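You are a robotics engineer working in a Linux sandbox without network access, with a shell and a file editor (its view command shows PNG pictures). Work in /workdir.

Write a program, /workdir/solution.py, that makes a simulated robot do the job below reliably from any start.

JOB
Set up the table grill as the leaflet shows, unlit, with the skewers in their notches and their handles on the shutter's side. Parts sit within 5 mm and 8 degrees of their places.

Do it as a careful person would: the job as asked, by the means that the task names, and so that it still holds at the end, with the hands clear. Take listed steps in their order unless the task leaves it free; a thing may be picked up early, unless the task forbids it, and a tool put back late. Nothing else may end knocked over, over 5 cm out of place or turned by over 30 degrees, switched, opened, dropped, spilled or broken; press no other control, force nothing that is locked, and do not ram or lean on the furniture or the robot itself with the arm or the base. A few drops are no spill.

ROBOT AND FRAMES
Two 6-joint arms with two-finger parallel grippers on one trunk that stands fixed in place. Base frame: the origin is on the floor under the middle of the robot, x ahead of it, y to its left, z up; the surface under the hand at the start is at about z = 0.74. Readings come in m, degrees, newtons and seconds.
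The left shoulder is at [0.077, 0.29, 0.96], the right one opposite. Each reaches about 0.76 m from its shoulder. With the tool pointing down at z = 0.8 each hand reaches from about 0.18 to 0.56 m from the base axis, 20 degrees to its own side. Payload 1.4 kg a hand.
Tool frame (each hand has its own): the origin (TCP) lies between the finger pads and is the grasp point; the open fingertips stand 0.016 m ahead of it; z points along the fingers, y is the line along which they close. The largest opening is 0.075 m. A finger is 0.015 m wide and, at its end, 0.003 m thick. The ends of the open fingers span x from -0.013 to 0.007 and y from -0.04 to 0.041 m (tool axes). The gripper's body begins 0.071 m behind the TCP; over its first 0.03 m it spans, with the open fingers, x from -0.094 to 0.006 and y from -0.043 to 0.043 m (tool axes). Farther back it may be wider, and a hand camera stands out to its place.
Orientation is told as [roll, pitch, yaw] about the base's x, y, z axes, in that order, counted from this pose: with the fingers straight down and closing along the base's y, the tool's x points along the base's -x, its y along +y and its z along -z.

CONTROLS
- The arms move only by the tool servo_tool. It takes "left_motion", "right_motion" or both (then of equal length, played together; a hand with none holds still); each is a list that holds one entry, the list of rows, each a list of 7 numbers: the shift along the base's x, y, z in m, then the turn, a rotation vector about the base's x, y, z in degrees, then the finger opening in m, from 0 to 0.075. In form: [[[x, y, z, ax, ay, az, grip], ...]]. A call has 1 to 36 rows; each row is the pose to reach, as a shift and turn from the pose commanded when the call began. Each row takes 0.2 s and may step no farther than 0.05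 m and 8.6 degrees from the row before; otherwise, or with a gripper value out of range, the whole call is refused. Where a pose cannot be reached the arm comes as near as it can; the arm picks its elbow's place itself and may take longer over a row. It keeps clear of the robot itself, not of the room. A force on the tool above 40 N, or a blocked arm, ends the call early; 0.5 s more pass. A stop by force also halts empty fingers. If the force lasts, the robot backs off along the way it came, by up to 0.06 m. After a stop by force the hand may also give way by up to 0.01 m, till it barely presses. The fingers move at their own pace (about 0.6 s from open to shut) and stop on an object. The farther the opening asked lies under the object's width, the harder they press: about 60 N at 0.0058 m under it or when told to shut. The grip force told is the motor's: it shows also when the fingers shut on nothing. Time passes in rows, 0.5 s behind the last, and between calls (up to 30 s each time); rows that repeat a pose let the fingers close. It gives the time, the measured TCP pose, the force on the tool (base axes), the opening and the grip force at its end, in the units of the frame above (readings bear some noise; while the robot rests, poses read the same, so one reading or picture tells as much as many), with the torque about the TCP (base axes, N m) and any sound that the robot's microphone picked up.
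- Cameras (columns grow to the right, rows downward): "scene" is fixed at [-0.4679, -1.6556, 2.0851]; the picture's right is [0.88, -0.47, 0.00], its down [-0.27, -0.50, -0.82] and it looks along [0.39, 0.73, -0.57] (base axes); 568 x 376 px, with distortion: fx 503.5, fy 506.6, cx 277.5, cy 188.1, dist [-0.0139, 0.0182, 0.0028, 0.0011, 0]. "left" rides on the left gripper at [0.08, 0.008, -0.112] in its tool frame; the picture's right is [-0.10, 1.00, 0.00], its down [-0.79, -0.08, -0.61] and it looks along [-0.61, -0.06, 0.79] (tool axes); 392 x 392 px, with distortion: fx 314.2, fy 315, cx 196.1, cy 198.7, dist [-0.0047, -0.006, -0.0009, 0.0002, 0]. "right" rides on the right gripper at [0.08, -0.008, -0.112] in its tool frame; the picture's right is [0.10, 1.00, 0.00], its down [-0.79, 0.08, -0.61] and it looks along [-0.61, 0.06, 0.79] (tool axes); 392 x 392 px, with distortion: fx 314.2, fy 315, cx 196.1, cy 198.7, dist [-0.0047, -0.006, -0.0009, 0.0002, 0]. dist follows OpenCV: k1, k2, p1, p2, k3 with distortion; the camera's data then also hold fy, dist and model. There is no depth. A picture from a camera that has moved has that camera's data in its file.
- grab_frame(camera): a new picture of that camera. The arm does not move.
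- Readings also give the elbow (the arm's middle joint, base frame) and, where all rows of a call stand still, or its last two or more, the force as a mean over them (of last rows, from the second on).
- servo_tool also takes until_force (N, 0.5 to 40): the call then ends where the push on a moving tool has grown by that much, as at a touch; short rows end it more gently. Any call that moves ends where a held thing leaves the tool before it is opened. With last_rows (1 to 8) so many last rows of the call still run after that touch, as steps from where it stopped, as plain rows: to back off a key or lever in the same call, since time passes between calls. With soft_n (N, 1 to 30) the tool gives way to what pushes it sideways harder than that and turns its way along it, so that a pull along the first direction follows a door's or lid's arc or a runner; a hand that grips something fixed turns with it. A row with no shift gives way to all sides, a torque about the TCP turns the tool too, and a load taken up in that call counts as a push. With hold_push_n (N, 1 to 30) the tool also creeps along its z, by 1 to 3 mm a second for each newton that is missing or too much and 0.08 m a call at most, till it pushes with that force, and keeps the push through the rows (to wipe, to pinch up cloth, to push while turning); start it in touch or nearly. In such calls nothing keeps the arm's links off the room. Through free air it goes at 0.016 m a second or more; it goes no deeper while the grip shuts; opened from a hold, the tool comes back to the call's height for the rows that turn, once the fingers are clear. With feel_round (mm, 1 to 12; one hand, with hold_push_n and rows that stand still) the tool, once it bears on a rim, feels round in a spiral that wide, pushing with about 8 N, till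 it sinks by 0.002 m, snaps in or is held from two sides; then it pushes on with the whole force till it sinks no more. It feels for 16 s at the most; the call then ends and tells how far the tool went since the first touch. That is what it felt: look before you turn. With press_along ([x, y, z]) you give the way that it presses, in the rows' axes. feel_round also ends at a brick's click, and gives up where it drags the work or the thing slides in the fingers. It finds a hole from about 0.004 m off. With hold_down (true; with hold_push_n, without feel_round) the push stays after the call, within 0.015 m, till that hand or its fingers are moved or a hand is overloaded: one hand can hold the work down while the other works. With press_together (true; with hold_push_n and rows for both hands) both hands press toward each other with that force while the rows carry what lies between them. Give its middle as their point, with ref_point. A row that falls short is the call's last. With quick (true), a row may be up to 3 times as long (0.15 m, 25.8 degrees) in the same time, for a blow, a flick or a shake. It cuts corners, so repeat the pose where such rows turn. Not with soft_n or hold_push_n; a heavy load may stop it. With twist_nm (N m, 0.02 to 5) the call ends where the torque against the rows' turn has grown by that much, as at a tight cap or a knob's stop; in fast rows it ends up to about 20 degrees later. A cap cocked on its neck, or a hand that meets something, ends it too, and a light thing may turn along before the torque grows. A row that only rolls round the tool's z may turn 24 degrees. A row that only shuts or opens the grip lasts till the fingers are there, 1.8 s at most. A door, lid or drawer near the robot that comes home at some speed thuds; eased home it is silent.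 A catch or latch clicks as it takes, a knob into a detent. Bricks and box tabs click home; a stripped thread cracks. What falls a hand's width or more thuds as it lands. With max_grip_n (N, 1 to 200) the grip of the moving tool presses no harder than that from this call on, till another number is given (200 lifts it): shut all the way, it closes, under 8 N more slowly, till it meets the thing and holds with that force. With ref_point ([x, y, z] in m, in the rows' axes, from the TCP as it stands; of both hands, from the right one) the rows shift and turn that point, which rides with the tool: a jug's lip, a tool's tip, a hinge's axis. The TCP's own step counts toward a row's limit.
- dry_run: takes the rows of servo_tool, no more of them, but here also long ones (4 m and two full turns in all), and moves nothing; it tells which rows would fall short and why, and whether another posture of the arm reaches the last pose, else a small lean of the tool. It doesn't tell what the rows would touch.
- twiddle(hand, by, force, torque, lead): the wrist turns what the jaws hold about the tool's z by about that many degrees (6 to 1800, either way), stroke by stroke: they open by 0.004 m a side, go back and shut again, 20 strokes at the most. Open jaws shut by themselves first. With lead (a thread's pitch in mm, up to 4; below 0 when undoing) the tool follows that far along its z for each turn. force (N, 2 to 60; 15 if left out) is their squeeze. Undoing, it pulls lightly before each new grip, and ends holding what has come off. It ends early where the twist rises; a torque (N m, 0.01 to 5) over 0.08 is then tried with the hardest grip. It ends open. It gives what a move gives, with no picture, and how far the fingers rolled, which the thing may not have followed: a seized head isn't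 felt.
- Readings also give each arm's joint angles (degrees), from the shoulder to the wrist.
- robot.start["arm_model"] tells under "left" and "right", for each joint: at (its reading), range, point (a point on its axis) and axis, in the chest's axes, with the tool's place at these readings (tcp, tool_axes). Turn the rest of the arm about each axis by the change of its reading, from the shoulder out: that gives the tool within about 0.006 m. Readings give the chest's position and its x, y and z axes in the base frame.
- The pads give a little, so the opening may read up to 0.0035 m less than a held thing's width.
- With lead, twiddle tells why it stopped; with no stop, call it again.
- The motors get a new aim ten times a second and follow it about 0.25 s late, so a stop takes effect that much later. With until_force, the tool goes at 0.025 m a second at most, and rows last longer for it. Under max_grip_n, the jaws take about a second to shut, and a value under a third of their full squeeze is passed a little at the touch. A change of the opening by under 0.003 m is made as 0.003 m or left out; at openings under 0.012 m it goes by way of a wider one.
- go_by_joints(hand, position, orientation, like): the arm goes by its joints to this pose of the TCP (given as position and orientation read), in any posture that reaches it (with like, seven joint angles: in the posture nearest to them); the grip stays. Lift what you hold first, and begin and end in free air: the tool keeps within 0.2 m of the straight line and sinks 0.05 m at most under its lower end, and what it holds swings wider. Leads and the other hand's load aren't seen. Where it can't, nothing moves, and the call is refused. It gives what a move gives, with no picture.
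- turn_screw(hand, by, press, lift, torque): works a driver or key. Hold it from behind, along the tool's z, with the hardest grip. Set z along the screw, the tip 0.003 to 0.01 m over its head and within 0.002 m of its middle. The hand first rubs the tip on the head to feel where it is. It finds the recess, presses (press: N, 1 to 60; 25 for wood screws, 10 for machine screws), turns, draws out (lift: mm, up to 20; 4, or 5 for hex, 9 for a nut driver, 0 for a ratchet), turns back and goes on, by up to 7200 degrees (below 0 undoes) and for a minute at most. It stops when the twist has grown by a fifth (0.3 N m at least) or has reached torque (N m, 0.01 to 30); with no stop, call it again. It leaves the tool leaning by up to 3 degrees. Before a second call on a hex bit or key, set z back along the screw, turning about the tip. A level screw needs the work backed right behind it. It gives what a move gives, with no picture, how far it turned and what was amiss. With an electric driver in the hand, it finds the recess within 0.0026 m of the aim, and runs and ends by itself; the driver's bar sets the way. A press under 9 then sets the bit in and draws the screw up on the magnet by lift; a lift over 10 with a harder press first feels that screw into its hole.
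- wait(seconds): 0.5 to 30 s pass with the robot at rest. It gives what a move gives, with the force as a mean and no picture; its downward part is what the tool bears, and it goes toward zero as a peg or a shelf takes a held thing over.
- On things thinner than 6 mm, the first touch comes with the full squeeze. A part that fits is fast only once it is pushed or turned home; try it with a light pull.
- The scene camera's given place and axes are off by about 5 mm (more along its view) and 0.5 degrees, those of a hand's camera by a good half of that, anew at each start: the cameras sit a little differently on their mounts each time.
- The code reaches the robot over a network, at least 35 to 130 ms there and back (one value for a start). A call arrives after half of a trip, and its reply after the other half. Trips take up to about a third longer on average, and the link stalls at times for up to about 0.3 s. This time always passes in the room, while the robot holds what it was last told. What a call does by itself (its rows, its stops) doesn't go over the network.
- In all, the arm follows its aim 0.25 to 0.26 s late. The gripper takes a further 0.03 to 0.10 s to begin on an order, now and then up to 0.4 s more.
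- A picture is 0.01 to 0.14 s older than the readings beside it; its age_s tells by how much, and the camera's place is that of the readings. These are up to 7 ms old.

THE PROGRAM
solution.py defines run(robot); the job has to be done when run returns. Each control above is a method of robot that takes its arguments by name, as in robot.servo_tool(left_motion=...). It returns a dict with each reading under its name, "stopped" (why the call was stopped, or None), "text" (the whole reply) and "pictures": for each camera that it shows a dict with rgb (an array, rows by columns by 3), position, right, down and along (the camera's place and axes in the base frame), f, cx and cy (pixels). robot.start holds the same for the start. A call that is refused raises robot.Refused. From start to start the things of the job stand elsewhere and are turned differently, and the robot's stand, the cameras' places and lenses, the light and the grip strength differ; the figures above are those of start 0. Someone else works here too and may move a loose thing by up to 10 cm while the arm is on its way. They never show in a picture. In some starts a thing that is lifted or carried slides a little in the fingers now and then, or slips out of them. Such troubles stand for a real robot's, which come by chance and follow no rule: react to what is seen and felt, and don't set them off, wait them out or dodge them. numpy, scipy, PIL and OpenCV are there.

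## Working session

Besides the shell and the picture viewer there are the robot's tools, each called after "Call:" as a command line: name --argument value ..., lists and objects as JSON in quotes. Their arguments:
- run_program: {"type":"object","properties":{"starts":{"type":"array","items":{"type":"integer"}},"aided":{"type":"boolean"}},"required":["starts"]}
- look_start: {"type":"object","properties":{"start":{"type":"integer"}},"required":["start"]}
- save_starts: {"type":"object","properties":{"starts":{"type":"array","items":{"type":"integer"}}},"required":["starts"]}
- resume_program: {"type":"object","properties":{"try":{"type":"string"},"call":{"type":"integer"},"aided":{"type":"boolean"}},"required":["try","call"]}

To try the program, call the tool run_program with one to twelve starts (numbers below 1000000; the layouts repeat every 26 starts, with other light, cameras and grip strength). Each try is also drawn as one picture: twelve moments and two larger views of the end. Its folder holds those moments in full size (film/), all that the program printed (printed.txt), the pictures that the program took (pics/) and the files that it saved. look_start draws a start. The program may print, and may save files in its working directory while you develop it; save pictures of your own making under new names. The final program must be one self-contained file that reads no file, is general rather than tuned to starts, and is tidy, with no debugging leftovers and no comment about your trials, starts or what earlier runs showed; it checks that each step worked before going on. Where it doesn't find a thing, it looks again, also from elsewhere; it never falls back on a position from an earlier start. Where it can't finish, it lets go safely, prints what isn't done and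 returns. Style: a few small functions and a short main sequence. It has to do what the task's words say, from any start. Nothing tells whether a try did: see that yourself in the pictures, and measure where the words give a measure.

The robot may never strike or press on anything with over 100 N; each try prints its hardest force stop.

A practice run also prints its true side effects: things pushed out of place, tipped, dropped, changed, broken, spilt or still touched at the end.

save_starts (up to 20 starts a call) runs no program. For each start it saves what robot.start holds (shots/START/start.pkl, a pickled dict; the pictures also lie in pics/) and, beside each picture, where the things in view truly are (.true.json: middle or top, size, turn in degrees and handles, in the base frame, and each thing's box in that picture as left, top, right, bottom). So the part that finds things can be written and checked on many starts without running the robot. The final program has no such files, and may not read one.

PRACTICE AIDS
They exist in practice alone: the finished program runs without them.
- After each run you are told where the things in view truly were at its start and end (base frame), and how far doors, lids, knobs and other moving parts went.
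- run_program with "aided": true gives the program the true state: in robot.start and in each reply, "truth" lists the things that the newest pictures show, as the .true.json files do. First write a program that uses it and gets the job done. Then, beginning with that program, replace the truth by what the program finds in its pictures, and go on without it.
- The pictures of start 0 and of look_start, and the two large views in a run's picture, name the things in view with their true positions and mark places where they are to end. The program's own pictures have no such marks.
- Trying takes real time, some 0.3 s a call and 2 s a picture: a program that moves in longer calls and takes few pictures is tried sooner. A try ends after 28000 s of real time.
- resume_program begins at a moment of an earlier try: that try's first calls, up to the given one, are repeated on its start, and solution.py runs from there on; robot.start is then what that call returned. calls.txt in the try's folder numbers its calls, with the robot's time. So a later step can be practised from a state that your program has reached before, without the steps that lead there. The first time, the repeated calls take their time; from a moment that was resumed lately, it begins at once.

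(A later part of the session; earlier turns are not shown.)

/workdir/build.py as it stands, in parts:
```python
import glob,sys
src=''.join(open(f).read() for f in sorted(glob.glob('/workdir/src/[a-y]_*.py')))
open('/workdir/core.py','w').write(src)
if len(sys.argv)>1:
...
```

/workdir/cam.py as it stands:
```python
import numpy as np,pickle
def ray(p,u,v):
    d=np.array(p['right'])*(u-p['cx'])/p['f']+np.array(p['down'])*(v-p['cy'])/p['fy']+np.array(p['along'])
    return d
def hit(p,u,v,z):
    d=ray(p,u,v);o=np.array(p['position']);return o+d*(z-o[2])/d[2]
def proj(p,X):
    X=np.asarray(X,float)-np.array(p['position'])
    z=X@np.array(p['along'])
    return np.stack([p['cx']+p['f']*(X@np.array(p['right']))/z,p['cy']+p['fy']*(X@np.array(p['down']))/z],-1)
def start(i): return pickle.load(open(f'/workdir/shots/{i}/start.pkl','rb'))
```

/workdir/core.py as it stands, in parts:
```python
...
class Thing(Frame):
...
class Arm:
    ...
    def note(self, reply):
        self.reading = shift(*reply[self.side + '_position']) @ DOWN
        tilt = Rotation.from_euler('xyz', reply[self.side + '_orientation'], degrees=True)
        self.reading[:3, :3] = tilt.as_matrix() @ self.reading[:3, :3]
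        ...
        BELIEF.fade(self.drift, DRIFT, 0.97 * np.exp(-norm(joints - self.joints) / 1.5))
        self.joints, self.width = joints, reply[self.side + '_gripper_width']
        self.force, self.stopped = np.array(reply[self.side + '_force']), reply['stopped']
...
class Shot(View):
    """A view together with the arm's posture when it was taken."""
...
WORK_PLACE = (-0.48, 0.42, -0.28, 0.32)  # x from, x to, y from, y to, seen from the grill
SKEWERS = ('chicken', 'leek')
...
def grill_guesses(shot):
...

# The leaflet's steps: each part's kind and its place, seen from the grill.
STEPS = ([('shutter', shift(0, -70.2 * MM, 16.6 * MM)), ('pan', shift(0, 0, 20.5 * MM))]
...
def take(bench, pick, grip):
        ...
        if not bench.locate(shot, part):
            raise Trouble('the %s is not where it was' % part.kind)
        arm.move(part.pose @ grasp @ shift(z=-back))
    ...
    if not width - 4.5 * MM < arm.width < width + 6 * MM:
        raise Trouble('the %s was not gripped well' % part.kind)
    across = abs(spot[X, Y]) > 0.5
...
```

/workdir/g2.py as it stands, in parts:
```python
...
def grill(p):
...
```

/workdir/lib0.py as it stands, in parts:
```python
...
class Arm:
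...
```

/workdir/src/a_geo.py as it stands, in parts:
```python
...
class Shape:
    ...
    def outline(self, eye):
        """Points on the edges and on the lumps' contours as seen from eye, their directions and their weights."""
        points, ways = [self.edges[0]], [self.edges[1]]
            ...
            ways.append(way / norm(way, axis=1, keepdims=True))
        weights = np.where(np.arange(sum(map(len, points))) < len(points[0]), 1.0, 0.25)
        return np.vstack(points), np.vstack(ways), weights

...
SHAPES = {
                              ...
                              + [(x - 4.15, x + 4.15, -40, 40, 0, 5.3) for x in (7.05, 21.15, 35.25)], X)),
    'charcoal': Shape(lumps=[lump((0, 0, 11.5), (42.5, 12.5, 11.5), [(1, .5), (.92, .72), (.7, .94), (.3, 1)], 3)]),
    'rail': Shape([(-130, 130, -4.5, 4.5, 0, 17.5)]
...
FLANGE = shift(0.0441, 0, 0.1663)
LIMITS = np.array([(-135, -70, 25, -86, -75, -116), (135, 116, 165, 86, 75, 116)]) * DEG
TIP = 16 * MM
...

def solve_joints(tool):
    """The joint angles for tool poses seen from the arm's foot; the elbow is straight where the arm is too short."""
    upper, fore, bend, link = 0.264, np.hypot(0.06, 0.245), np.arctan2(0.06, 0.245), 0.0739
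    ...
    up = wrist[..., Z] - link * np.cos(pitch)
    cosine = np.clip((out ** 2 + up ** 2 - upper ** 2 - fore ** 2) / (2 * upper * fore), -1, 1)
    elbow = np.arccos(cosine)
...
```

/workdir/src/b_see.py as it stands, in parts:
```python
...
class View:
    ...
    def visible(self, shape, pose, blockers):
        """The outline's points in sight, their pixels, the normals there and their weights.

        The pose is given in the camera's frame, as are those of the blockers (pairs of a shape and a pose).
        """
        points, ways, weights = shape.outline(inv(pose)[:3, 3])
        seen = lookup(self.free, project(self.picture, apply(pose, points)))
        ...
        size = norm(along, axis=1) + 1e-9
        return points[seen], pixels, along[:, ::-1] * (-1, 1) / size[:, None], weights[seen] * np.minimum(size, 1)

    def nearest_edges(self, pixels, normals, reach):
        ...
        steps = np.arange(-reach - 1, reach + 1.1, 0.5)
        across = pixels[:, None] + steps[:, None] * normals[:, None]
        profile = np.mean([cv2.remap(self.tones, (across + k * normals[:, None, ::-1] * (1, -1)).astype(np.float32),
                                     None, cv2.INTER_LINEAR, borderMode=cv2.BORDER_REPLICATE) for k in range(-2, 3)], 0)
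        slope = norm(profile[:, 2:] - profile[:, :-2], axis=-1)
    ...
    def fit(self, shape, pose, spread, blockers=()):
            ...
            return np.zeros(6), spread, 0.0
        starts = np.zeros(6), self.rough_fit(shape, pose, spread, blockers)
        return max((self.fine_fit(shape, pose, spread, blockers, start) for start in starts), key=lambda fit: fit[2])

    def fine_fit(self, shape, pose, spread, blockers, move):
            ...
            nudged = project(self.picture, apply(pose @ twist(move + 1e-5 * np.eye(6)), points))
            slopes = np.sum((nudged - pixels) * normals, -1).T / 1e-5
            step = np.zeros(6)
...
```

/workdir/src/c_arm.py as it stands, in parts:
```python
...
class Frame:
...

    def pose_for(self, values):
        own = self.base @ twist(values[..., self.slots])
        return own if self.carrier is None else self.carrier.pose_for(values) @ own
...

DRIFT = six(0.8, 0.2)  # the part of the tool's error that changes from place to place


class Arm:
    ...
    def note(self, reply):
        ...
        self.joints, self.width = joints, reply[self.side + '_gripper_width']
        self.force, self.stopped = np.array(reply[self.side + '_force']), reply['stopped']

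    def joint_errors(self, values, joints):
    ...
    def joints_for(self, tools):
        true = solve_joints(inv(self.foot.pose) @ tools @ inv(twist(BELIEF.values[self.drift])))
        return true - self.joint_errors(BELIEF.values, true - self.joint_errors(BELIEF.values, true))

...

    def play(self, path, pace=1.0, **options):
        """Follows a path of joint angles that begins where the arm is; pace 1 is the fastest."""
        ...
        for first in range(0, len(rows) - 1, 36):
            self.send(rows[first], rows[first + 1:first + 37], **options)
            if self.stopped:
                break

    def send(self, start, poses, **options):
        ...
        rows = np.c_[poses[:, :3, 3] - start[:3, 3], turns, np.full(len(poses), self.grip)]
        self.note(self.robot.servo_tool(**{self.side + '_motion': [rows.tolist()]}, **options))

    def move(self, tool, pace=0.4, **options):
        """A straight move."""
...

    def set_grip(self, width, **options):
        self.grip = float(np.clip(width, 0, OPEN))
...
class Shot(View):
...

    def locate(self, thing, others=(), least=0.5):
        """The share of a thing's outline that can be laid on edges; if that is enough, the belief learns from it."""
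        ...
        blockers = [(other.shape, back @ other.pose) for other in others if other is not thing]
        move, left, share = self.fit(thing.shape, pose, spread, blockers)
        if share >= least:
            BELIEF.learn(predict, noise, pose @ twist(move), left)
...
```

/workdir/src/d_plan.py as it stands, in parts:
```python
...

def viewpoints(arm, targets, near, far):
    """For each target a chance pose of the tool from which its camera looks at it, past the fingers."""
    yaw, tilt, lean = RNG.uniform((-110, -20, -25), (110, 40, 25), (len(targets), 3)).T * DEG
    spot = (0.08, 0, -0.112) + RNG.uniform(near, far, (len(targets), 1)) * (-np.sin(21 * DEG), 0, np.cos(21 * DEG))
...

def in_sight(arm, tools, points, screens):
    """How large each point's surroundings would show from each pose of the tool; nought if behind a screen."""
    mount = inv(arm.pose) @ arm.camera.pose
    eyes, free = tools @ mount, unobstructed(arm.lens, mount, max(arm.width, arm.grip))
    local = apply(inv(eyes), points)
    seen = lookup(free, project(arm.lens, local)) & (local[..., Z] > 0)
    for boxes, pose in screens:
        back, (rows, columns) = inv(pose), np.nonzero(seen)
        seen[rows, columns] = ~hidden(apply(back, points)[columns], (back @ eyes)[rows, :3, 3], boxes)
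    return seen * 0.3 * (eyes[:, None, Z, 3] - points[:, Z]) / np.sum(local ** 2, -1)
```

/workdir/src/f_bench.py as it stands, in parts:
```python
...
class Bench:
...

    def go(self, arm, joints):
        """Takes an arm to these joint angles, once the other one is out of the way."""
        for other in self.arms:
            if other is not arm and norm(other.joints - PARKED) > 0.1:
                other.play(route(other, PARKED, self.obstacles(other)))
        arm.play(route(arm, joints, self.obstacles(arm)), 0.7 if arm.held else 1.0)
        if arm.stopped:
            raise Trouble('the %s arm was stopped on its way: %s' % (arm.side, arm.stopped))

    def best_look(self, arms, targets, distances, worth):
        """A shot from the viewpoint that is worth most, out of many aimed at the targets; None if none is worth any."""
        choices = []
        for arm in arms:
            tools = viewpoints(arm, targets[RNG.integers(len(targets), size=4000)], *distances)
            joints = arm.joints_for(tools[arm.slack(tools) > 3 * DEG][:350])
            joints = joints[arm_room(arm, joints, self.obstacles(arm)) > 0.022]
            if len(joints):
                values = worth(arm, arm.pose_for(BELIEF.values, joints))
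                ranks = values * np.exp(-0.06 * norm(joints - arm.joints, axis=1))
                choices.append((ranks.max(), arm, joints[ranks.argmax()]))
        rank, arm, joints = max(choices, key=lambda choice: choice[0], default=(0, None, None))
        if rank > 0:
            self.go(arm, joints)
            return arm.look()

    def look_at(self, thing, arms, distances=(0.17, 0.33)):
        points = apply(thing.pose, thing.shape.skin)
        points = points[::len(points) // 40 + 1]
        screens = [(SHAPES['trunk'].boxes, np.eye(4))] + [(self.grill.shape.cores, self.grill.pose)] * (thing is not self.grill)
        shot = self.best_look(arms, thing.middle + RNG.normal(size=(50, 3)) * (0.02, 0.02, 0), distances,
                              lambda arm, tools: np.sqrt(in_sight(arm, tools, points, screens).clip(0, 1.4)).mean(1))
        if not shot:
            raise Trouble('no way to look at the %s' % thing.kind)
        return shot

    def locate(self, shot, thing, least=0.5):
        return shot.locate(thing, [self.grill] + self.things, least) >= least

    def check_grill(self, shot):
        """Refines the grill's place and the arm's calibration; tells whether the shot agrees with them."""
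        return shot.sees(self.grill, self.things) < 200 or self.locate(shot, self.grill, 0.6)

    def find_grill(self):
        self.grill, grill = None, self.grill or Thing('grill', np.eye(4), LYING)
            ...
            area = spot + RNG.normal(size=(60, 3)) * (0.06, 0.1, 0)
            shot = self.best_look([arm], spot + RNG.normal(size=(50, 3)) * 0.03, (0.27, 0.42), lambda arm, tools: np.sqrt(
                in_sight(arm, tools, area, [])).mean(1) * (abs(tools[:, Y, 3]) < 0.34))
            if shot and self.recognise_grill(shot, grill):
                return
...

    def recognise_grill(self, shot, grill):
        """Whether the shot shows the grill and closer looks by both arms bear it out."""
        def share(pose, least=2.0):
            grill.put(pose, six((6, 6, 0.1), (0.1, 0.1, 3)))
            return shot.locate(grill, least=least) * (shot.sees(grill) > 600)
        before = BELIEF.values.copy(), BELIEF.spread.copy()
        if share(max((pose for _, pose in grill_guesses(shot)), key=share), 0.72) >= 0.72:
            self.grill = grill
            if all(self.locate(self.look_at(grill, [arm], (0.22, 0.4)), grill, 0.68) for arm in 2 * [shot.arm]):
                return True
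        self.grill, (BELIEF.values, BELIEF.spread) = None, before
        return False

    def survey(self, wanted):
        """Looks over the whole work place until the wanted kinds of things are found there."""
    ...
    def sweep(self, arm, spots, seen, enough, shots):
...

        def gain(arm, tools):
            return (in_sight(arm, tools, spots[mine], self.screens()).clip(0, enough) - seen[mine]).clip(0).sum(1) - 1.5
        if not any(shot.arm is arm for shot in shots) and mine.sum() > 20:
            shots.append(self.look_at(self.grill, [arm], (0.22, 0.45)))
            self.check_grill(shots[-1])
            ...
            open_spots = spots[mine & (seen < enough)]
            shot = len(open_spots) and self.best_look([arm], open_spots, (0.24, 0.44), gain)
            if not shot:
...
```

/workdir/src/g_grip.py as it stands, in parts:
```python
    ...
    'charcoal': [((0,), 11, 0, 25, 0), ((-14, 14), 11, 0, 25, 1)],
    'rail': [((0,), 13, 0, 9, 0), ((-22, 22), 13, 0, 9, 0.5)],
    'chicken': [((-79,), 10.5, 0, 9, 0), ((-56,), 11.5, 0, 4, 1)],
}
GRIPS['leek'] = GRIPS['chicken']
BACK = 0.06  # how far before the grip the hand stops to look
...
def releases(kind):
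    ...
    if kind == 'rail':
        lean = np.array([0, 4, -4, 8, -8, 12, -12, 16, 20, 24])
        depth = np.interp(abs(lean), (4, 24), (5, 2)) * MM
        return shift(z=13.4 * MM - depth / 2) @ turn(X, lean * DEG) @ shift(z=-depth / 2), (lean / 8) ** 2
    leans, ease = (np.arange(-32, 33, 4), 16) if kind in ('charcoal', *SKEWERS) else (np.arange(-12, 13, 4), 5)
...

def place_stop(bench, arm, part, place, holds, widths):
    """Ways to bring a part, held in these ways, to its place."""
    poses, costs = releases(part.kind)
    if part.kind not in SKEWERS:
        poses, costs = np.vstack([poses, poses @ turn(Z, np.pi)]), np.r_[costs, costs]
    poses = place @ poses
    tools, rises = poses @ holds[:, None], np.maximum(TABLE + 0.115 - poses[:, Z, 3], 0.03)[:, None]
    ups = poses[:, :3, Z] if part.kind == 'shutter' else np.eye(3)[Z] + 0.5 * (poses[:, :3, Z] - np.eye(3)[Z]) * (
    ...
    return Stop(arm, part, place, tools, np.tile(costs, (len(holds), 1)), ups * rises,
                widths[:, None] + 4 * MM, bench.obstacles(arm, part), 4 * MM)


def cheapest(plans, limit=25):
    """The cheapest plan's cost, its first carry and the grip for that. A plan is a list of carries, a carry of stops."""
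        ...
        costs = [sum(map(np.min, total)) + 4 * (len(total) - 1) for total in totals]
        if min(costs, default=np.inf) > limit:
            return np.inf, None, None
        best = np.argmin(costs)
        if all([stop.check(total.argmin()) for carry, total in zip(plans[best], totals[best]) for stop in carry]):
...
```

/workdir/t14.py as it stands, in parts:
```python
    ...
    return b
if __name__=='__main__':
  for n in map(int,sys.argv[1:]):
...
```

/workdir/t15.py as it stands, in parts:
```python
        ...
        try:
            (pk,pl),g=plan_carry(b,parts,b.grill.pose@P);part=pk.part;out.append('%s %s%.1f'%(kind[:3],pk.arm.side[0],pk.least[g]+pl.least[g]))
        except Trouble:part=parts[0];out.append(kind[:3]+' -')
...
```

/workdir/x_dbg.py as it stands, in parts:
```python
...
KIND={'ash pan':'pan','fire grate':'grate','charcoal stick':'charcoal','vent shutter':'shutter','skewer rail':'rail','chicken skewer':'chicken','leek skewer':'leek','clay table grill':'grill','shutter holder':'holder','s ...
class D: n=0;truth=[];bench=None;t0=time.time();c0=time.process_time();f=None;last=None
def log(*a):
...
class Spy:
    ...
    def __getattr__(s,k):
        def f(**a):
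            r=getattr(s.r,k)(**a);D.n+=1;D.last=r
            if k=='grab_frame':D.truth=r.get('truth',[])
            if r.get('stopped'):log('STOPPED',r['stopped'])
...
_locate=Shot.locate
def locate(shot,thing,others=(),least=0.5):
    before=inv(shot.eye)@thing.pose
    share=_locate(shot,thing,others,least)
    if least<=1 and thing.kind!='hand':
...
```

```bash
cd /workdir; python - <<'E'
def sub(f,*pairs):
    s=open('src/'+f).read()
    for a,b in zip(pairs[::2],pairs[1::2]):
        assert s.count(a)==1,(f,a,s.count(a));s=s.replace(a,b)
    open('src/'+f,'w').write(s)
open('ed.py','w').write('''def sub(f,*pairs):
    f=f if f.startswith('x_') or f.startswith('t') else 'src/'+f
    s=open(f).read()
    for a,b in zip(pairs[::2],pairs[1::2]):
        assert s.count(a)==1,(f,a,s.count(a));s=s.replace(a,b)
    open(f,'w').write(s)
def cut(f,a,b,new):
    f=f if f.startswith('x_') or f.startswith('t') else 'src/'+f
    s=open(f).read();assert s.count(a)==1,(f,a,s.count(a));i=s.index(a);j=s.index(b,i+1) if b else len(s)
    open(f,'w').write(s[:i]+new+s[j:])
''')
from ed import *
sub('a_geo.py','(-135, -70, 25, -86','(-135, -70, 37, -86',
'def solve_joints(tool):\n    """The joint angles for tool poses seen from the arm\'s foot; the elbow is straight where the arm is too short."""',
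'def solve_joints(tool, least_bend=0.0):\n    """The joint angles for tool poses seen from the arm\'s foot; the elbow keeps the least bend if the arm is too short."""',
'(2 * upper * fore), -1, 1)','(2 * upper * fore), -1, np.cos(least_bend))',
'their directions and their weights."""','their directions and roughness."""',
'''        weights = np.where(np.arange(sum(map(len, points))) < len(points[0]), 1.0, 0.25)
        return np.vstack(points), np.vstack(ways), weights''',
'''        roughness = np.where(np.arange(sum(map(len, points))) < len(points[0]), 0, 0.6 * MM)
        return np.vstack(points), np.vstack(ways), roughness''')
sub('b_see.py','''The outline's points in sight, their pixels, the normals there and their weights.

        The pose is given in the camera's frame, as are those of the blockers (pairs of a shape and a pose).''',
'''The outline's points in sight, their pixels, the normals there (longer where it is rough) and their weights.

        The pose is given in the camera's frame, as are those of the blockers (pairs of a shape and a pose).''',
'points, ways, weights = shape.outline','points, ways, roughness = shape.outline',
'''        return points[seen], pixels, along[:, ::-1] * (-1, 1) / size[:, None], weights[seen] * np.minimum(size, 1)''',
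'''        length = 1 + roughness[seen] * self.picture['f'] / norm(apply(pose, points[seen]), axis=1)
        return points[seen], pixels, along[:, ::-1] * (-1, 1) * (length / size)[:, None], np.minimum(size, 1)''',
'''        across = pixels[:, None] + steps[:, None] * normals[:, None]
        profile = np.mean([cv2.remap(self.tones, (across + k * normals[:, None, ::-1] * (1, -1)).astype(np.float32),
                                     None, cv2.INTER_LINEAR, borderMode=cv2.BORDER_REPLICATE) for k in range(-2, 3)], 0)''',
'''        across = pixels[:, None] + steps[:, None] * normals[:, None]
        profile = np.mean([cv2.remap(self.tones, (across + k * normals[:, None, ::-1] * (1, -1)).astype(np.float32),
                                     None, cv2.INTER_LINEAR, borderMode=cv2.BORDER_REPLICATE) for k in range(-2, 3)], 0)''',
'''        starts = np.zeros(6), self.rough_fit(shape, pose, spread, blockers)
        return max((self.fine_fit(shape, pose, spread, blockers, start) for start in starts), key=lambda fit: fit[2])''',
'''        starts = np.zeros(6), self.rough_fit(shape, pose, spread, blockers)
        return max((self.fine_fit(shape, pose, spread, blockers, start) for start in starts),
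                   key=lambda fit: fit[2] - 0.004 * fit[0] @ inv(spread) @ fit[0])''',
'slopes = np.sum((nudged - pixels) * normals, -1).T / 1e-5','slopes = (np.sum((nudged - pixels) * normals, -1) / np.sum(normals ** 2, -1)).T / 1e-5')
sub('c_arm.py','''        true = solve_joints(inv(self.foot.pose) @ tools @ inv(twist(BELIEF.values[self.drift])))
''','''        tools = inv(self.foot.pose) @ tools @ inv(twist(BELIEF.values[self.drift]))
        true = solve_joints(tools, LEAST_BEND + BELIEF.values[self.offsets][2])
''',
"DRIFT = six(0.8, 0.2)  # the part of the tool's error that changes from place to place\n",
"DRIFT = six(0.8, 0.2)  # the part of the tool's error that changes from place to place\nLEAST_BEND = 20 * DEG  # a straighter elbow makes the force reading run wild\n",
'''        self.force, self.stopped = np.array(reply[self.side + '_force']), reply['stopped']
''','''        self.force = np.array(reply[self.side + '_force'])
''',
'''            self.send(rows[first], rows[first + 1:first + 37], **options)
            if self.stopped:
                break
''','''            self.send(rows[first], rows[first + 1:first + 37])
''','def play(self, path, pace=1.0, **options):','def play(self, path, pace=1.0):',
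'''        self.note(self.robot.servo_tool(**{self.side + '_motion': [rows.tolist()]}, **options))
''','''        reply = self.robot.servo_tool(**{self.side + '_motion': [rows.tolist()]}, **options)
        self.note(reply)
        if reply['stopped']:
            raise Trouble(reply['stopped'])
''',
'''    def pose_for(self, values):
        own = self.base''','''    def loosen(self, doubt):
        """Keeps the pose but allows that it has changed."""
        self.put(self.base @ twist(BELIEF.values[self.slots]), doubt, self.carrier)

    def pose_for(self, values):
        own = self.base''')
cut('c_arm.py','    def move(self, tool','    def set_grip','''    def move(self, tool, pace=0.4):
        """A straight move; it tells by how far the tool fell short."""
        self.play(self.joints_for(between(self.pose, tool)), pace)
        return norm((self.pose - tool)[:3, 3])

''')
cut('d_plan.py','def in_sight',None,'''def in_sight(arm, tools, points, screens):
    """How large each point's surroundings would show from each pose of the tool; nought if behind a screen."""
    mount = inv(arm.pose) @ arm.camera.pose
    eyes, free = tools @ mount, unobstructed(arm.lens, mount, max(arm.width, arm.grip))
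    local = apply(inv(eyes), points)
    seen = lookup(free, project(arm.lens, local)) & (local[..., Z] > 0)
    load = [(arm.held.shape.cores, tools @ inv(arm.pose) @ arm.held.pose)] if arm.held else []
    for boxes, pose in screens + load:
        back, (rows, columns) = np.broadcast_to(inv(pose), tools.shape), np.nonzero(seen)
        seen[rows, columns] = ~hidden(apply(back, points)[rows, columns], (back @ eyes)[rows, :3, 3], boxes)
    return seen * 0.3 * (eyes[:, None, Z, 3] - points[:, Z]) / np.sum(local ** 2, -1)


def precision(arm, tools, thing, screens):
    """How well a shot from each pose of the tool would pin down a thing's pose, from nought to one."""
    points, ways, _ = thing.shape.outline((inv(thing.pose) @ shift(*thing.middle + (0, 0, 1)))[:3, 3])
    some = RNG.permutation(len(points))[:150]
    points, ways = apply(thing.pose, points[some]), ways[some] @ thing.pose[:3, :3].T
    sizes = in_sight(arm, tools, points, screens + [(thing.shape.cores, thing.pose)]).clip(0, 1.4)
    rays = points - (tools @ inv(arm.pose) @ arm.camera.pose)[:, None, :3, 3]
    normals = np.cross(rays, ways) * (sizes / norm(rays, axis=-1))[..., None]
    slopes = np.concatenate([normals, np.cross(points - thing.middle, normals) / 0.05], -1)
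    spread = inv(0.4 * np.swapaxes(slopes, 1, 2) @ slopes + 0.04 * np.eye(6))
    return (1 + np.trace(spread, axis1=1, axis2=2)) ** -0.5 * sizes.any(1)
''')
cut('f_bench.py','    def go(self','    def find_grill','''    def go(self, arm, joints):
        """Takes an arm to these joint angles, once the other one is out of the way."""
        for other in self.arms:
            if other is not arm and norm(other.joints - PARKED) > 0.1:
                other.play(route(other, PARKED, self.obstacles(other)))
        arm.play(route(arm, joints, self.obstacles(arm)), 0.7 if arm.held else 1.0)

    def best_look(self, arm, tools, worth):
        """A shot from that one of the tool's poses which is worth most; None if none is worth anything."""
        joints = arm.joints_for(tools[arm.slack(tools) > 3 * DEG][:350])
        joints = joints[arm_room(arm, joints, self.obstacles(arm)) > 0.022]
        if len(joints):
            ranks = worth(arm.pose_for(BELIEF.values, joints)) * np.exp(-0.06 * norm(joints - arm.joints, axis=1))
            if ranks.max() > 0:
                self.go(arm, joints[ranks.argmax()])
                return arm.look()

    def look_at(self, arm, thing, distances=(0.15, 0.33), near=None):
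        """A telling shot of a thing; with near, from close to that pose of the tool."""
        if near is None:
            tools = viewpoints(thing.middle + RNG.normal(size=(50, 3)) * (0.02, 0.02, 0), *distances)
        else:
            moves = RNG.uniform((-1, -1, 0, -1, -1, -1), 1, (350, 6)) * six((90, 90, 100), 20) * RNG.uniform(size=(350, 1))
            tools = shift(*near[:3, 3]) @ twist(moves) @ shift(*-near[:3, 3]) @ near
        screens = [(SHAPES['trunk'].boxes, np.eye(4))] + [(other.shape.cores, other.pose) for other in [self.grill]
                                                          if other is not thing]

        def worth(tools):
            away = 0 if near is None else norm(untwist(inv(near) @ tools) / six(200, 60), axis=1)
            return precision(arm, tools, thing, screens) * np.exp(-away)
        shot = self.best_look(arm, tools, worth)
        if not shot:
            raise Trouble('no way to look at the %s' % thing.kind)
        return shot

    def locate(self, shot, thing, least=0.5):
        return shot.locate(thing, [self.grill] + self.things, least) >= least

    def check_grill(self, shot):
        """Refines the grill's place and the arm's calibration; tells whether the shot agrees with them."""
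        count = shot.sees(self.grill, self.things)
        return count < 60 or self.locate(shot, self.grill, 0.6) or count < 200

''')
cut('f_bench.py','            shot = self.best_look([arm], spot','            if shot and self.rec','''            shot = self.best_look(arm, viewpoints(spot + RNG.normal(size=(50, 3)) * 0.03, 0.27, 0.42), lambda tools: np.sqrt(
                in_sight(arm, tools, area, [])).mean(1) * (abs(tools[:, Y, 3]) < 0.34))
''')
cut('f_bench.py','    def recognise_grill','    def survey','''    def recognise_grill(self, shot, grill):
        """Whether the shot shows the grill and closer looks bear it out."""
        guesses = [shot.guess(grill.shape, pose, six((20, 20, 12), (3, 3, 5))) for _, pose in grill_guesses(shot)]
        share, pose = max(guesses, key=lambda guess: guess[0])
        before = BELIEF.values.copy(), BELIEF.spread.copy()
        grill.put(shift(*pose[:2, 3], TABLE) @ turn(Z, np.arctan2(pose[Y, X], pose[X, X])), six((50, 50, 0.1), (0.1, 0.1, 20)))
        if share >= 0.7 and shot.sees(grill) > 600 and shot.locate(grill, least=0.7, start=pose) >= 0.7:
            self.grill = grill
            if all(self.locate(self.look_at(shot.arm, grill, (0.22, 0.4)), grill, 0.68) for _ in range(2)):
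                return True
        self.grill, (BELIEF.values, BELIEF.spread) = None, before
        return False

''')
sub('f_bench.py','''        def gain(arm, tools):''','''        def gain(tools):''',
'self.look_at(self.grill, [arm], (0.22, 0.45))','self.look_at(arm, self.grill, (0.22, 0.45))',
'self.best_look([arm], open_spots, (0.24, 0.44), gain)','self.best_look(arm, viewpoints(open_spots, 0.24, 0.44), gain)')
sub('d_plan.py','''def viewpoints(arm, targets, near, far):
    """For each target a chance pose of the tool from which its camera looks at it, past the fingers."""
''','''def viewpoints(targets, near, far):
    """Many chance poses of the tool from which its camera looks at one of the targets, past the fingers."""
    targets = targets[RNG.integers(len(targets), size=4000)]
''')
sub('c_arm.py','''    def locate(self, thing, others=(), least=0.5):''','''    def guess(self, shape, pose, doubt, others=()):
        """The share of a shape's outline that can be laid on edges near a pose, and where; nothing is learnt from it."""
        back = inv(self.eye)
        move, _, share = self.fit(shape, back @ pose, np.diag(doubt ** 2), [(o.shape, back @ o.pose) for o in others])
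        return share, pose @ twist(move)

    def locate(self, thing, others=(), least=0.5, start=None):''',
'''        move, left, share = self.fit(thing.shape, pose, spread, blockers)
''','''        move, left, share = self.fit(thing.shape, pose, spread, blockers) if start is None else self.fine_fit(
            thing.shape, pose, spread, blockers, untwist(inv(thing.pose) @ start))
''')
cut('g_grip.py',"    'rail': [((0,), 13","GRIPS['leek']",'''    'rail': [((0,), 16, 0, 9, 0.3), ((-22, 22), 18, 0, 9, 0)],
    'chicken': [((0,), 11.5, 0, 27, 0), ((-23.5, 23.5), 11.5, 0, 27, 0.7)],
}
''')
sub('g_grip.py','''        lean = np.array([0, 4, -4, 8, -8, 12, -12, 16, 20, 24])
        depth = np.interp(abs(lean), (4, 24), (5, 2)) * MM
        return shift(z=13.4 * MM - depth / 2) @ turn(X, lean * DEG) @ shift(z=-depth / 2), (lean / 8) ** 2''',
'''        lean, depth = combinations(np.arange(-12, 25, 4), (7, 10))
        depth = np.minimum(depth, 70 / (abs(lean) + 1)) * MM
        poses = shift(z=13.4 * MM - depth / 2) @ turn(X, lean * DEG) @ shift(z=-depth / 2)
        return poses, (lean / 8) ** 2 + 0.7 * (depth < 8 * MM)''',
'''    poses = place @ poses
''','''    poses, spare = place @ np.vstack([poses, poses]), np.repeat((4, 10), len(poses)) * MM
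    costs = np.r_[costs + 0.4, costs]
''','widths[:, None] + 4 * MM','widths[:, None] + spare')
E
cat > src/h_hand.py <<'E'


# ---------------------------------------------------------------- taking and placing

# The leaflet's steps: each part's kind and its place, seen from the grill.
STEPS = ([('shutter', shift(0, -70.2 * MM, 16.6 * MM)), ('pan', shift(0, 0, 20.5 * MM))]
         + [('grate', shift(x * MM, 0, 46 * MM)) for x in (-57, 57)]
         + [('charcoal', shift(x * MM, y * MM, 51.3 * MM)) for y in (23.5, -23.5) for x in (-56, 56)]
         + [('rail', shift(0, y * MM, 86.6 * MM)) for y in (43, -43)]
         + [(kind, shift(x * MM, 0, 95.6 * MM) @ turn(Z, 90 * DEG)) for kind, x in zip(3 * SKEWERS, range(-88, 89, 44))])
# For parts that go into guides: the height of their mouth, and how widely the hand circles there to find it.
MOUTHS = {'shutter': (45 * MM, 1.5 * MM), 'pan': (46 * MM, 3 * MM), 'grate': (0.1, 2.5 * MM), 'rail': (0.1, 1.5 * MM)}
SQUEEZE = {'chicken': 10, 'leek': 10, 'charcoal': 30}  # newtons; the other parts bear the full grip


def free_spots(bench, part):
    """Places on the table, in easy reach, where a part may be set down for a new grip."""
    x, y, yaw = RNG.uniform((0.27, -0.4, -np.pi), (0.56, 0.55, np.pi), (400, 3)).T
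    spots = shift(x, y, TABLE) @ turn(Z, yaw)
    lifted = apply(shift(z=0.03) @ spots, part.shape.skin)
    around = [(shape, shift(z=0.03) @ pose) for shape, pose in bench.obstacles(bench.arms[0], part)]
    on_table = apply(inv(bench.grill.pose), lifted)[..., Y].min(1) > WORK_PLACE[2] + 0.03
    return spots[on_table & (clearance(lifted, 0.0, around) > 0.02)][:12]


def plan_carry(bench, parts, place):
    """The first carry of the best way to get one of the parts to the place, and the grip for it."""
    spots, holds, widths, _ = grips(parts[0].kind)
    ends = {arm: place_stop(bench, arm, parts, place, spots @ holds, widths) for arm in bench.arms}
    picks = [pick_stop(bench, arm, part, part.pose) for part in parts for arm in bench.arms]
    plans = [[(pick, ends[pick.arm])] for pick in picks]
    if cheapest(plans, 7)[0] > 7 and parts[0].kind != 'shutter':
        _, (easiest,), _ = cheapest([[(pick,)] for pick in picks])
        for spot in free_spots(bench, easiest.part):
            firsts = [(pick, place_stop(bench, pick.arm, [pick.part], spot, spots @ holds, widths))
                      for pick in picks if pick.part is easiest.part]
            seconds = [(pick_stop(bench, arm, easiest.part, spot), ends[arm]) for arm in bench.arms]
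            plans += itertools.product(firsts, seconds)
    return cheapest(plans)[1:]


def lifted(tool, pose):
    """The tool's pose once it has lifted a part at this pose clear of the table or of the grill."""
    return shift(z=0.04 if pose[Z, 3] < TABLE + 0.01 else max(TABLE + 0.115 - pose[Z, 3], 0.04)) @ tool


def take(bench, pick, grip):
    """Grips a part and lifts it."""
    arm, part = pick.arm, pick.part
    tool, _, opening = pick.best(grip)
    spot, hold, width, _ = (table[grip] for table in grips(part.kind))
    grasp = inv(pick.pose) @ tool
    arm.set_grip(opening)
    bench.go(arm, arm.joints_for(part.pose @ grasp @ shift(z=-BACK)))
    for back, doubt in ((0.025, LYING), (0.008, LYING / 3)):
        part.loosen(doubt)
        if not bench.locate(arm.look(), part):
            raise Trouble('the %s is not where it was' % part.kind)
        arm.move(part.pose @ grasp @ shift(z=-back))
    if arm.move(part.pose @ grasp) > 5 * MM:
        raise Trouble('the fingers did not get round the %s' % part.kind)
    miss, up = untwist(inv(part.pose @ grasp) @ arm.pose), lifted(arm.pose, part.pose)
    arm.set_grip(0, max_grip_n=SQUEEZE.get(part.kind, 200))
    if not width - 4.5 * MM < arm.width < width + 6 * MM:
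        raise Trouble('the %s was not gripped well' % part.kind)
    arm.held = part
    part.put(inv(spot @ hold @ twist(miss * (1, 0, 1, 0, 1, 0))), LYING, arm)
    arm.move(up)


def see_held(bench, shot):
    """Finds how the held part lies between the pads, where it may have slid."""
    part = shot.arm.held
    across = abs(part.base[Y, X]) > 0.7
    for scale in (1, 3):
        part.loosen(scale * (six((0.5, 2, 2), (3, 1, 1)) if across else six((2, 0.5, 2), (1, 3, 1))))
        if bench.locate(shot, part):
            return
    raise Trouble('the %s is not seen in the hand' % part.kind)


def lower(bench, arm, release, rise):
    """Takes the held part down to a pose seen from the grill, circling where it enters its guides."""
    def aim(offset):
        return bench.grill.pose @ shift(*offset) @ release @ inv(arm.held.pose) @ arm.pose
    mouth, radius = MOUTHS.get(arm.held.kind, (0, 0))
    depth = max(mouth - release[Z, 3], 0)
    way = rise @ bench.grill.pose[:3, :3] / rise[Z] * ((1, 1, 1) if arm.held.kind != 'shutter' else (0, 0, 1))
    bench.go(arm, arm.joints_for(aim(way * max(rise[Z], depth + 0.02))))
    for height in (14 * MM, 5 * MM):
        arm.move(aim(way * (depth + height)))
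    if depth:
        share = np.linspace(0, 1, 33)[1:]
        radii = radius * np.minimum(6 * np.minimum(share, 1 - share), 1)
        heights = depth + 5 * MM - share * min(11 * MM, depth + 5 * MM)
        arm.play(arm.joints_for(aim((radii * np.cos(8 * np.pi * share), radii * np.sin(8 * np.pi * share), heights))), 0.06)
    arm.move(aim(0 * way), 0.25)


def put(bench, arm, place):
    """Brings the held part to a place and lets it go."""
    part, place = arm.held, inv(bench.grill.pose) @ place

    def plan():
        hold, width = inv(part.pose) @ arm.pose, arm.width + 1.5 * MM
        _, (stop,), _ = cheapest([[(place_stop(bench, arm, [part], bench.grill.pose @ place, hold[None], np.array([width])),)]])
        return stop.best(0)
    for _ in range(4):
        tool, rise, _ = plan()
        shot = bench.look_at(arm, bench.grill, near=shift(*rise) @ tool)
        see_held(bench, shot)
        if not bench.check_grill(shot):
            raise Trouble('the grill is not where it was')
        tool, rise, opening = plan()
        release = inv(bench.grill.pose) @ tool @ inv(arm.pose) @ part.pose
        lower(bench, arm, release, rise)
        shot = arm.look()
        see_held(bench, shot)
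        bench.check_grill(shot)
        miss = apply(inv(bench.grill.pose) @ part.pose, part.shape.skin) - apply(release, part.shape.skin)
        log('  bottom', part.kind, miss.mean(0) * 1000, 'top %.1f' % (miss[:, Z].max() * 1000), 'release', s6(inv(place) @ release))
        if miss[:, Z].max() < 5 * MM and norm(miss.mean(0)[:2]) < 3 * MM:
            return let_go(bench, arm, place, release, opening, rise)
        arm.move(shift(*rise) @ arm.pose)
    raise Trouble('the %s does not go into its place' % part.kind)


def let_go(bench, arm, place, release, opening, rise):
    part, arm.held = arm.held, None
    if release[X, :2] @ place[X, :2] < 0:
        place = place @ turn(Z, np.pi)
    part.put(place, LYING, bench.grill)
    arm.set_grip(opening)
    arm.move(shift(*rise) @ arm.pose)
    arm.set_grip(OPEN if hand_room(arm.pose[None], OPEN, bench.obstacles(arm))[0] > 5 * MM else opening)


def inspect(bench, arm, part):
    """Finds where a part that was let go has come to rest."""
    for scale in (1, 2):
        shot = bench.look_at(arm, part)
        bench.check_grill(shot)
        part.loosen(scale * six(3, 3))
        if bench.locate(shot, part):
            if abs(part.pose[Z, 3] - TABLE) < 8 * MM:
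                part.put(part.pose, LYING)
            return
    bench.things.remove(part)
    raise Trouble('the %s is not where it was put' % part.kind)


def seated(bench, part, place):
    """Whether a part sits at a place, given as seen from the grill."""
    pose, middle = inv(bench.grill.pose @ place) @ part.pose, part.shape.middle
    along = pose[X, X] if part.kind in SKEWERS else abs(pose[X, X])
    askew, tilt = (5, 15) if part.kind not in MOUTHS else (2.5, 5)
    return (part.carrier is bench.grill and norm(apply(pose, middle[None]) - middle) < 3.8 * MM
            and along > np.cos(askew * DEG) and pose[Z, Z] > np.cos(tilt * DEG))


def pending(bench):
    return [(kind, place) for kind, place in STEPS
            if not any(seated(bench, part, place) for part in bench.things if part.kind == kind)]


def advance(bench, kind, place):
    """Carries one part to the place, or to where it can be gripped better."""
    parts = [part for part in bench.things if part.kind == kind and not any(seated(bench, part, p) for _, p in STEPS)]
    if not parts:
        raise Trouble('no %s was found' % kind)
    (pick, end), grip = plan_carry(bench, [part for part in parts if part.carrier] or parts, bench.grill.pose @ place)
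    take(bench, pick, grip)
    put(bench, pick.arm, end.pose)
    inspect(bench, pick.arm, pick.part)
    log('PLACED', kind, s6(inv(end.pose) @ pick.part.pose), seated(bench, pick.part, place))


def recover(bench):
    """Empties the hands and takes them clear."""
    for arm in bench.arms:
        if arm.held and arm.width < 2.5 * MM:
            bench.things.remove(arm.held)
            arm.held = None
        if arm.held:
            part = arm.held
            put(bench, arm, free_spots(bench, part)[0])
            part.put(part.pose, LYING)
        elif arm.grip == 0:
            arm.set_grip(arm.width + 8 * MM)
        if arm.pose[Z, 3] < TABLE + 0.13:
            arm.move(arm.pose @ shift(z=-0.04))
        bench.go(arm, PARKED)
        arm.set_grip(OPEN)
E
python - <<'E'
import sys;sys.path.insert(0,'/workdir')
from ed import *
sub('g_grip.py','''def place_stop(bench, arm, part, place, holds, widths):
    """Ways to bring a part, held in these ways, to its place."""
''','''def place_stop(bench, arm, parts, place, holds, widths):
    """Ways to bring one of the parts, held in these ways, to a place."""
    part = parts[0]
''','''bench.obstacles(arm, part), 4 * MM)''','''bench.obstacles(arm, part), 4 * MM)''',
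'''        if min(costs, default=np.inf) > limit:
            return np.inf, None, None
''','''        if min(costs, default=np.inf) > 25:
            raise Trouble('no way to handle the %s' % plans[0][0][0].part.kind)
        if min(costs) > limit:
            return np.inf, None, None
''','def cheapest(plans, limit=25):','def cheapest(plans, limit=np.inf):',
'''        if min(costs, default=np.inf) > 25:
            raise Trouble('no way to handle the %s' % plans[0][0][0].part.kind)
        if min(costs) > limit:
            return np.inf, None, None
''','''        if min(costs) > limit:
            return np.inf, None, None
        if min(costs) > 25:
            raise Trouble('no way to handle the %s' % plans[0][0][0].part.kind)
''')
sub('x_dbg.py','def locate(shot,thing,others=(),least=0.5):','def locate(shot,thing,others=(),least=0.5,**k):','_locate(shot,thing,others,least)','_locate(shot,thing,others,least,**k)',
"            if k=='grab_frame':","            if k=='servo_tool':D.rec.append((a,{q:v for q,v in r.items() if q not in('pictures','truth','text')}))\n            if k=='grab_frame':","f=None;last=None","f=None;last=None;rec=[]")
E
cat > x_main.py <<'E'
def run(robot):
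    robot=Spy(robot)
    bench=Bench(robot);carries=0
    try:
        for k in range(5):
            try:
                if k:recover(bench)
                if not bench.grill:bench.find_grill()
                bench.find_things()
                while pending(bench) and carries<24:
                    checkpoint(len(pending(bench)));carries+=1
                    advance(bench,*pending(bench)[0])
                break
            except Trouble as e:
                log('FAILED',e);print(D.n,str(e)[:70])
        for a in bench.arms:bench.go(a,PARKED)
        print('left',[k for k,_ in pending(bench)],'carries',carries)
    except Exception:
        traceback.print_exc(file=sys.stdout)
    pickle.dump(D.rec,open('rec.pkl','wb'))
E
python build.py x_dbg.py x_main.py; python -m pyflakes solution.py 2>&1 | head
```

```text
python3.13: No module named pyflakes
```

```bash
cd /workdir; cat > t16.py <<'E'
# offline run with a perfect robot and the true layout
import sys,os,time
os.makedirs('/tmp/fake',exist_ok=True)
exec(open('/workdir/core.py').read());exec(open('/workdir/x_dbg.py').read())
import core,t14,ds
from cam import start
class Fake:
    class Refused(Exception):pass
    def __init__(s,n):
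        s.start=start(n);s.r={k:v for k,v in s.start.items()};s.width=0.01
    def grab_frame(s,camera):return s.start
    def servo_tool(s,**k):
        for side in('left','right'):
            if side+'_motion' in k:
                rows=np.array(k[side+'_motion'][0]);d=np.diff(np.vstack([0*rows[0],rows]),axis=0)
                assert len(rows)<=36 and norm(d[:,:3],axis=1).max()<=.05
                R=Rotation.from_rotvec(np.vstack([[0,0,0],rows[:,3:6]]),degrees=True);assert (R[1:]*R[:-1].inv()).magnitude().max()<8.6*DEG
                s.r[side+'_position']=s.r[side+'_position']+rows[-1,:3]
                s.r[side+'_orientation']=(R[-1]*Rotation.from_euler('xyz',s.r[side+'_orientation'],degrees=True)).as_euler('xyz',degrees=True)
                s.r[side+'_gripper_width']=max(rows[-1,6],s.width)
        return dict(s.r,stopped=None)
Shot.locate=lambda *a,**k:1.0
_take=take
def take(bench,pick,grip):
    R.width=grips(pick.part.kind)[2][grip];out.append('%s %s%.1f'%(pick.part.kind[:3],pick.arm.side[0],pick.least[grip]));_take(bench,pick,grip)
_ch=cheapest
def cheapest(plans,*a):
    r=_ch(plans,*a);D.cost=r[0];return r
_pc=plan_carry
def plan_carry(*a):
    r=_pc(*a);out.append('|%.1f'%D.cost);return r
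def layout(n):
    if n in ds.NS:return ds.load(n)[1],t14.LEAF[n]
if __name__=='__main__':
  for n in map(int,sys.argv[1:]):
    os.chdir('/workdir');R=Fake(n);BELIEF.__init__();T,leaf=layout(n);b=Bench(Spy(R));out=[];t0=time.time();os.chdir('/tmp/fake')
    for k,p in T:
        t=Thing(k,p,LYING)
        if k=='grill':b.grill=t
        else:b.things.append(t)
    b.things.append(Thing('leaflet',b.grill.pose@shift(*leaf)@turn(X,-30*DEG),LYING))
    for _ in range(24):
        if not pending(b):break
        kind,place=pending(b)[0]
        try:advance(b,kind,place)
        except Trouble as e:
            part=next((a.held for a in b.arms if a.held),None) or [t for t in b.things if t.kind==kind and not seated(b,t,inv(b.grill.pose)@t.pose) or t.kind==kind and t.pose[2,3]<TABLE+.01][0]
            out.append('[%s %.2f %.2f]'%(e,*part.middle[:2]));part.put(place,LYING,b.grill)
            for a in b.arms:a.held=None
    print(n,round(time.time()-t0),' '.join(out),flush=True)
E
export OMP_NUM_THREADS=1; (python t16.py 2 12 > /tmp/o1 2>&1 & python t16.py 4 5 > /tmp/o2 2>&1; wait); cat /tmp/o1 /tmp/o2
```

```text
2 55 |1.4 shu l0.0 |0.9 pan r0.9 |0.1 gra l0.1 |0.3 gra r0.3 |2.3 cha l0.4 |2.4 cha r0.2 |2.9 cha l1.1 |4.0 cha r1.1 |0.2 rai l0.0 |0.1 rai l0.0 |0.0 chi l0.0 |0.0 lee l0.0 |0.0 chi l0.0 |2.7 lee l2.4 |0.2 chi l0.1
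12 55 |1.4 shu l0.0 |0.2 pan r0.1 |0.0 gra l0.0 |0.1 gra r0.0 |2.2 cha l0.3 |1.9 cha r0.0 |3.9 cha l2.1 |7.4 cha r1.5 |1.8 cha r0.0 |0.1 rai l0.0 |0.6 rai l0.4 |0.0 chi l0.0 |0.0 lee l0.0 |0.0 chi l0.0 |0.1 lee l0.1 |0.1 chi l0.1
4 43 |1.4 shu l0.0 |2.4 pan l2.4 |0.0 gra l0.0 |0.0 gra l0.0 |1.8 cha l0.0 |2.4 cha l0.2 |3.1 cha l0.7 |5.5 cha l2.4 |0.1 rai l0.0 |0.1 rai l0.0 |0.0 chi l0.0 |0.0 lee l0.0 |0.0 chi l0.0 |2.2 lee l2.2 |0.7 chi l0.7
5 51 |1.4 shu l0.0 |13.4 pan l7.1 |0.1 gra l0.1 |1.4 gra r1.3 |2.6 cha l0.8 |4.1 cha l1.7 |6.1 cha r0.0 |1.8 cha l0.0 |12.3 cha l8.8 |0.3 rai l0.0 |0.1 rai l0.0 |0.0 chi l0.0 |0.1 lee l0.1 |0.1 chi l0.1 |4.9 lee l0.7 |0.2 lee l0.1 |0.3 chi l0.3
```

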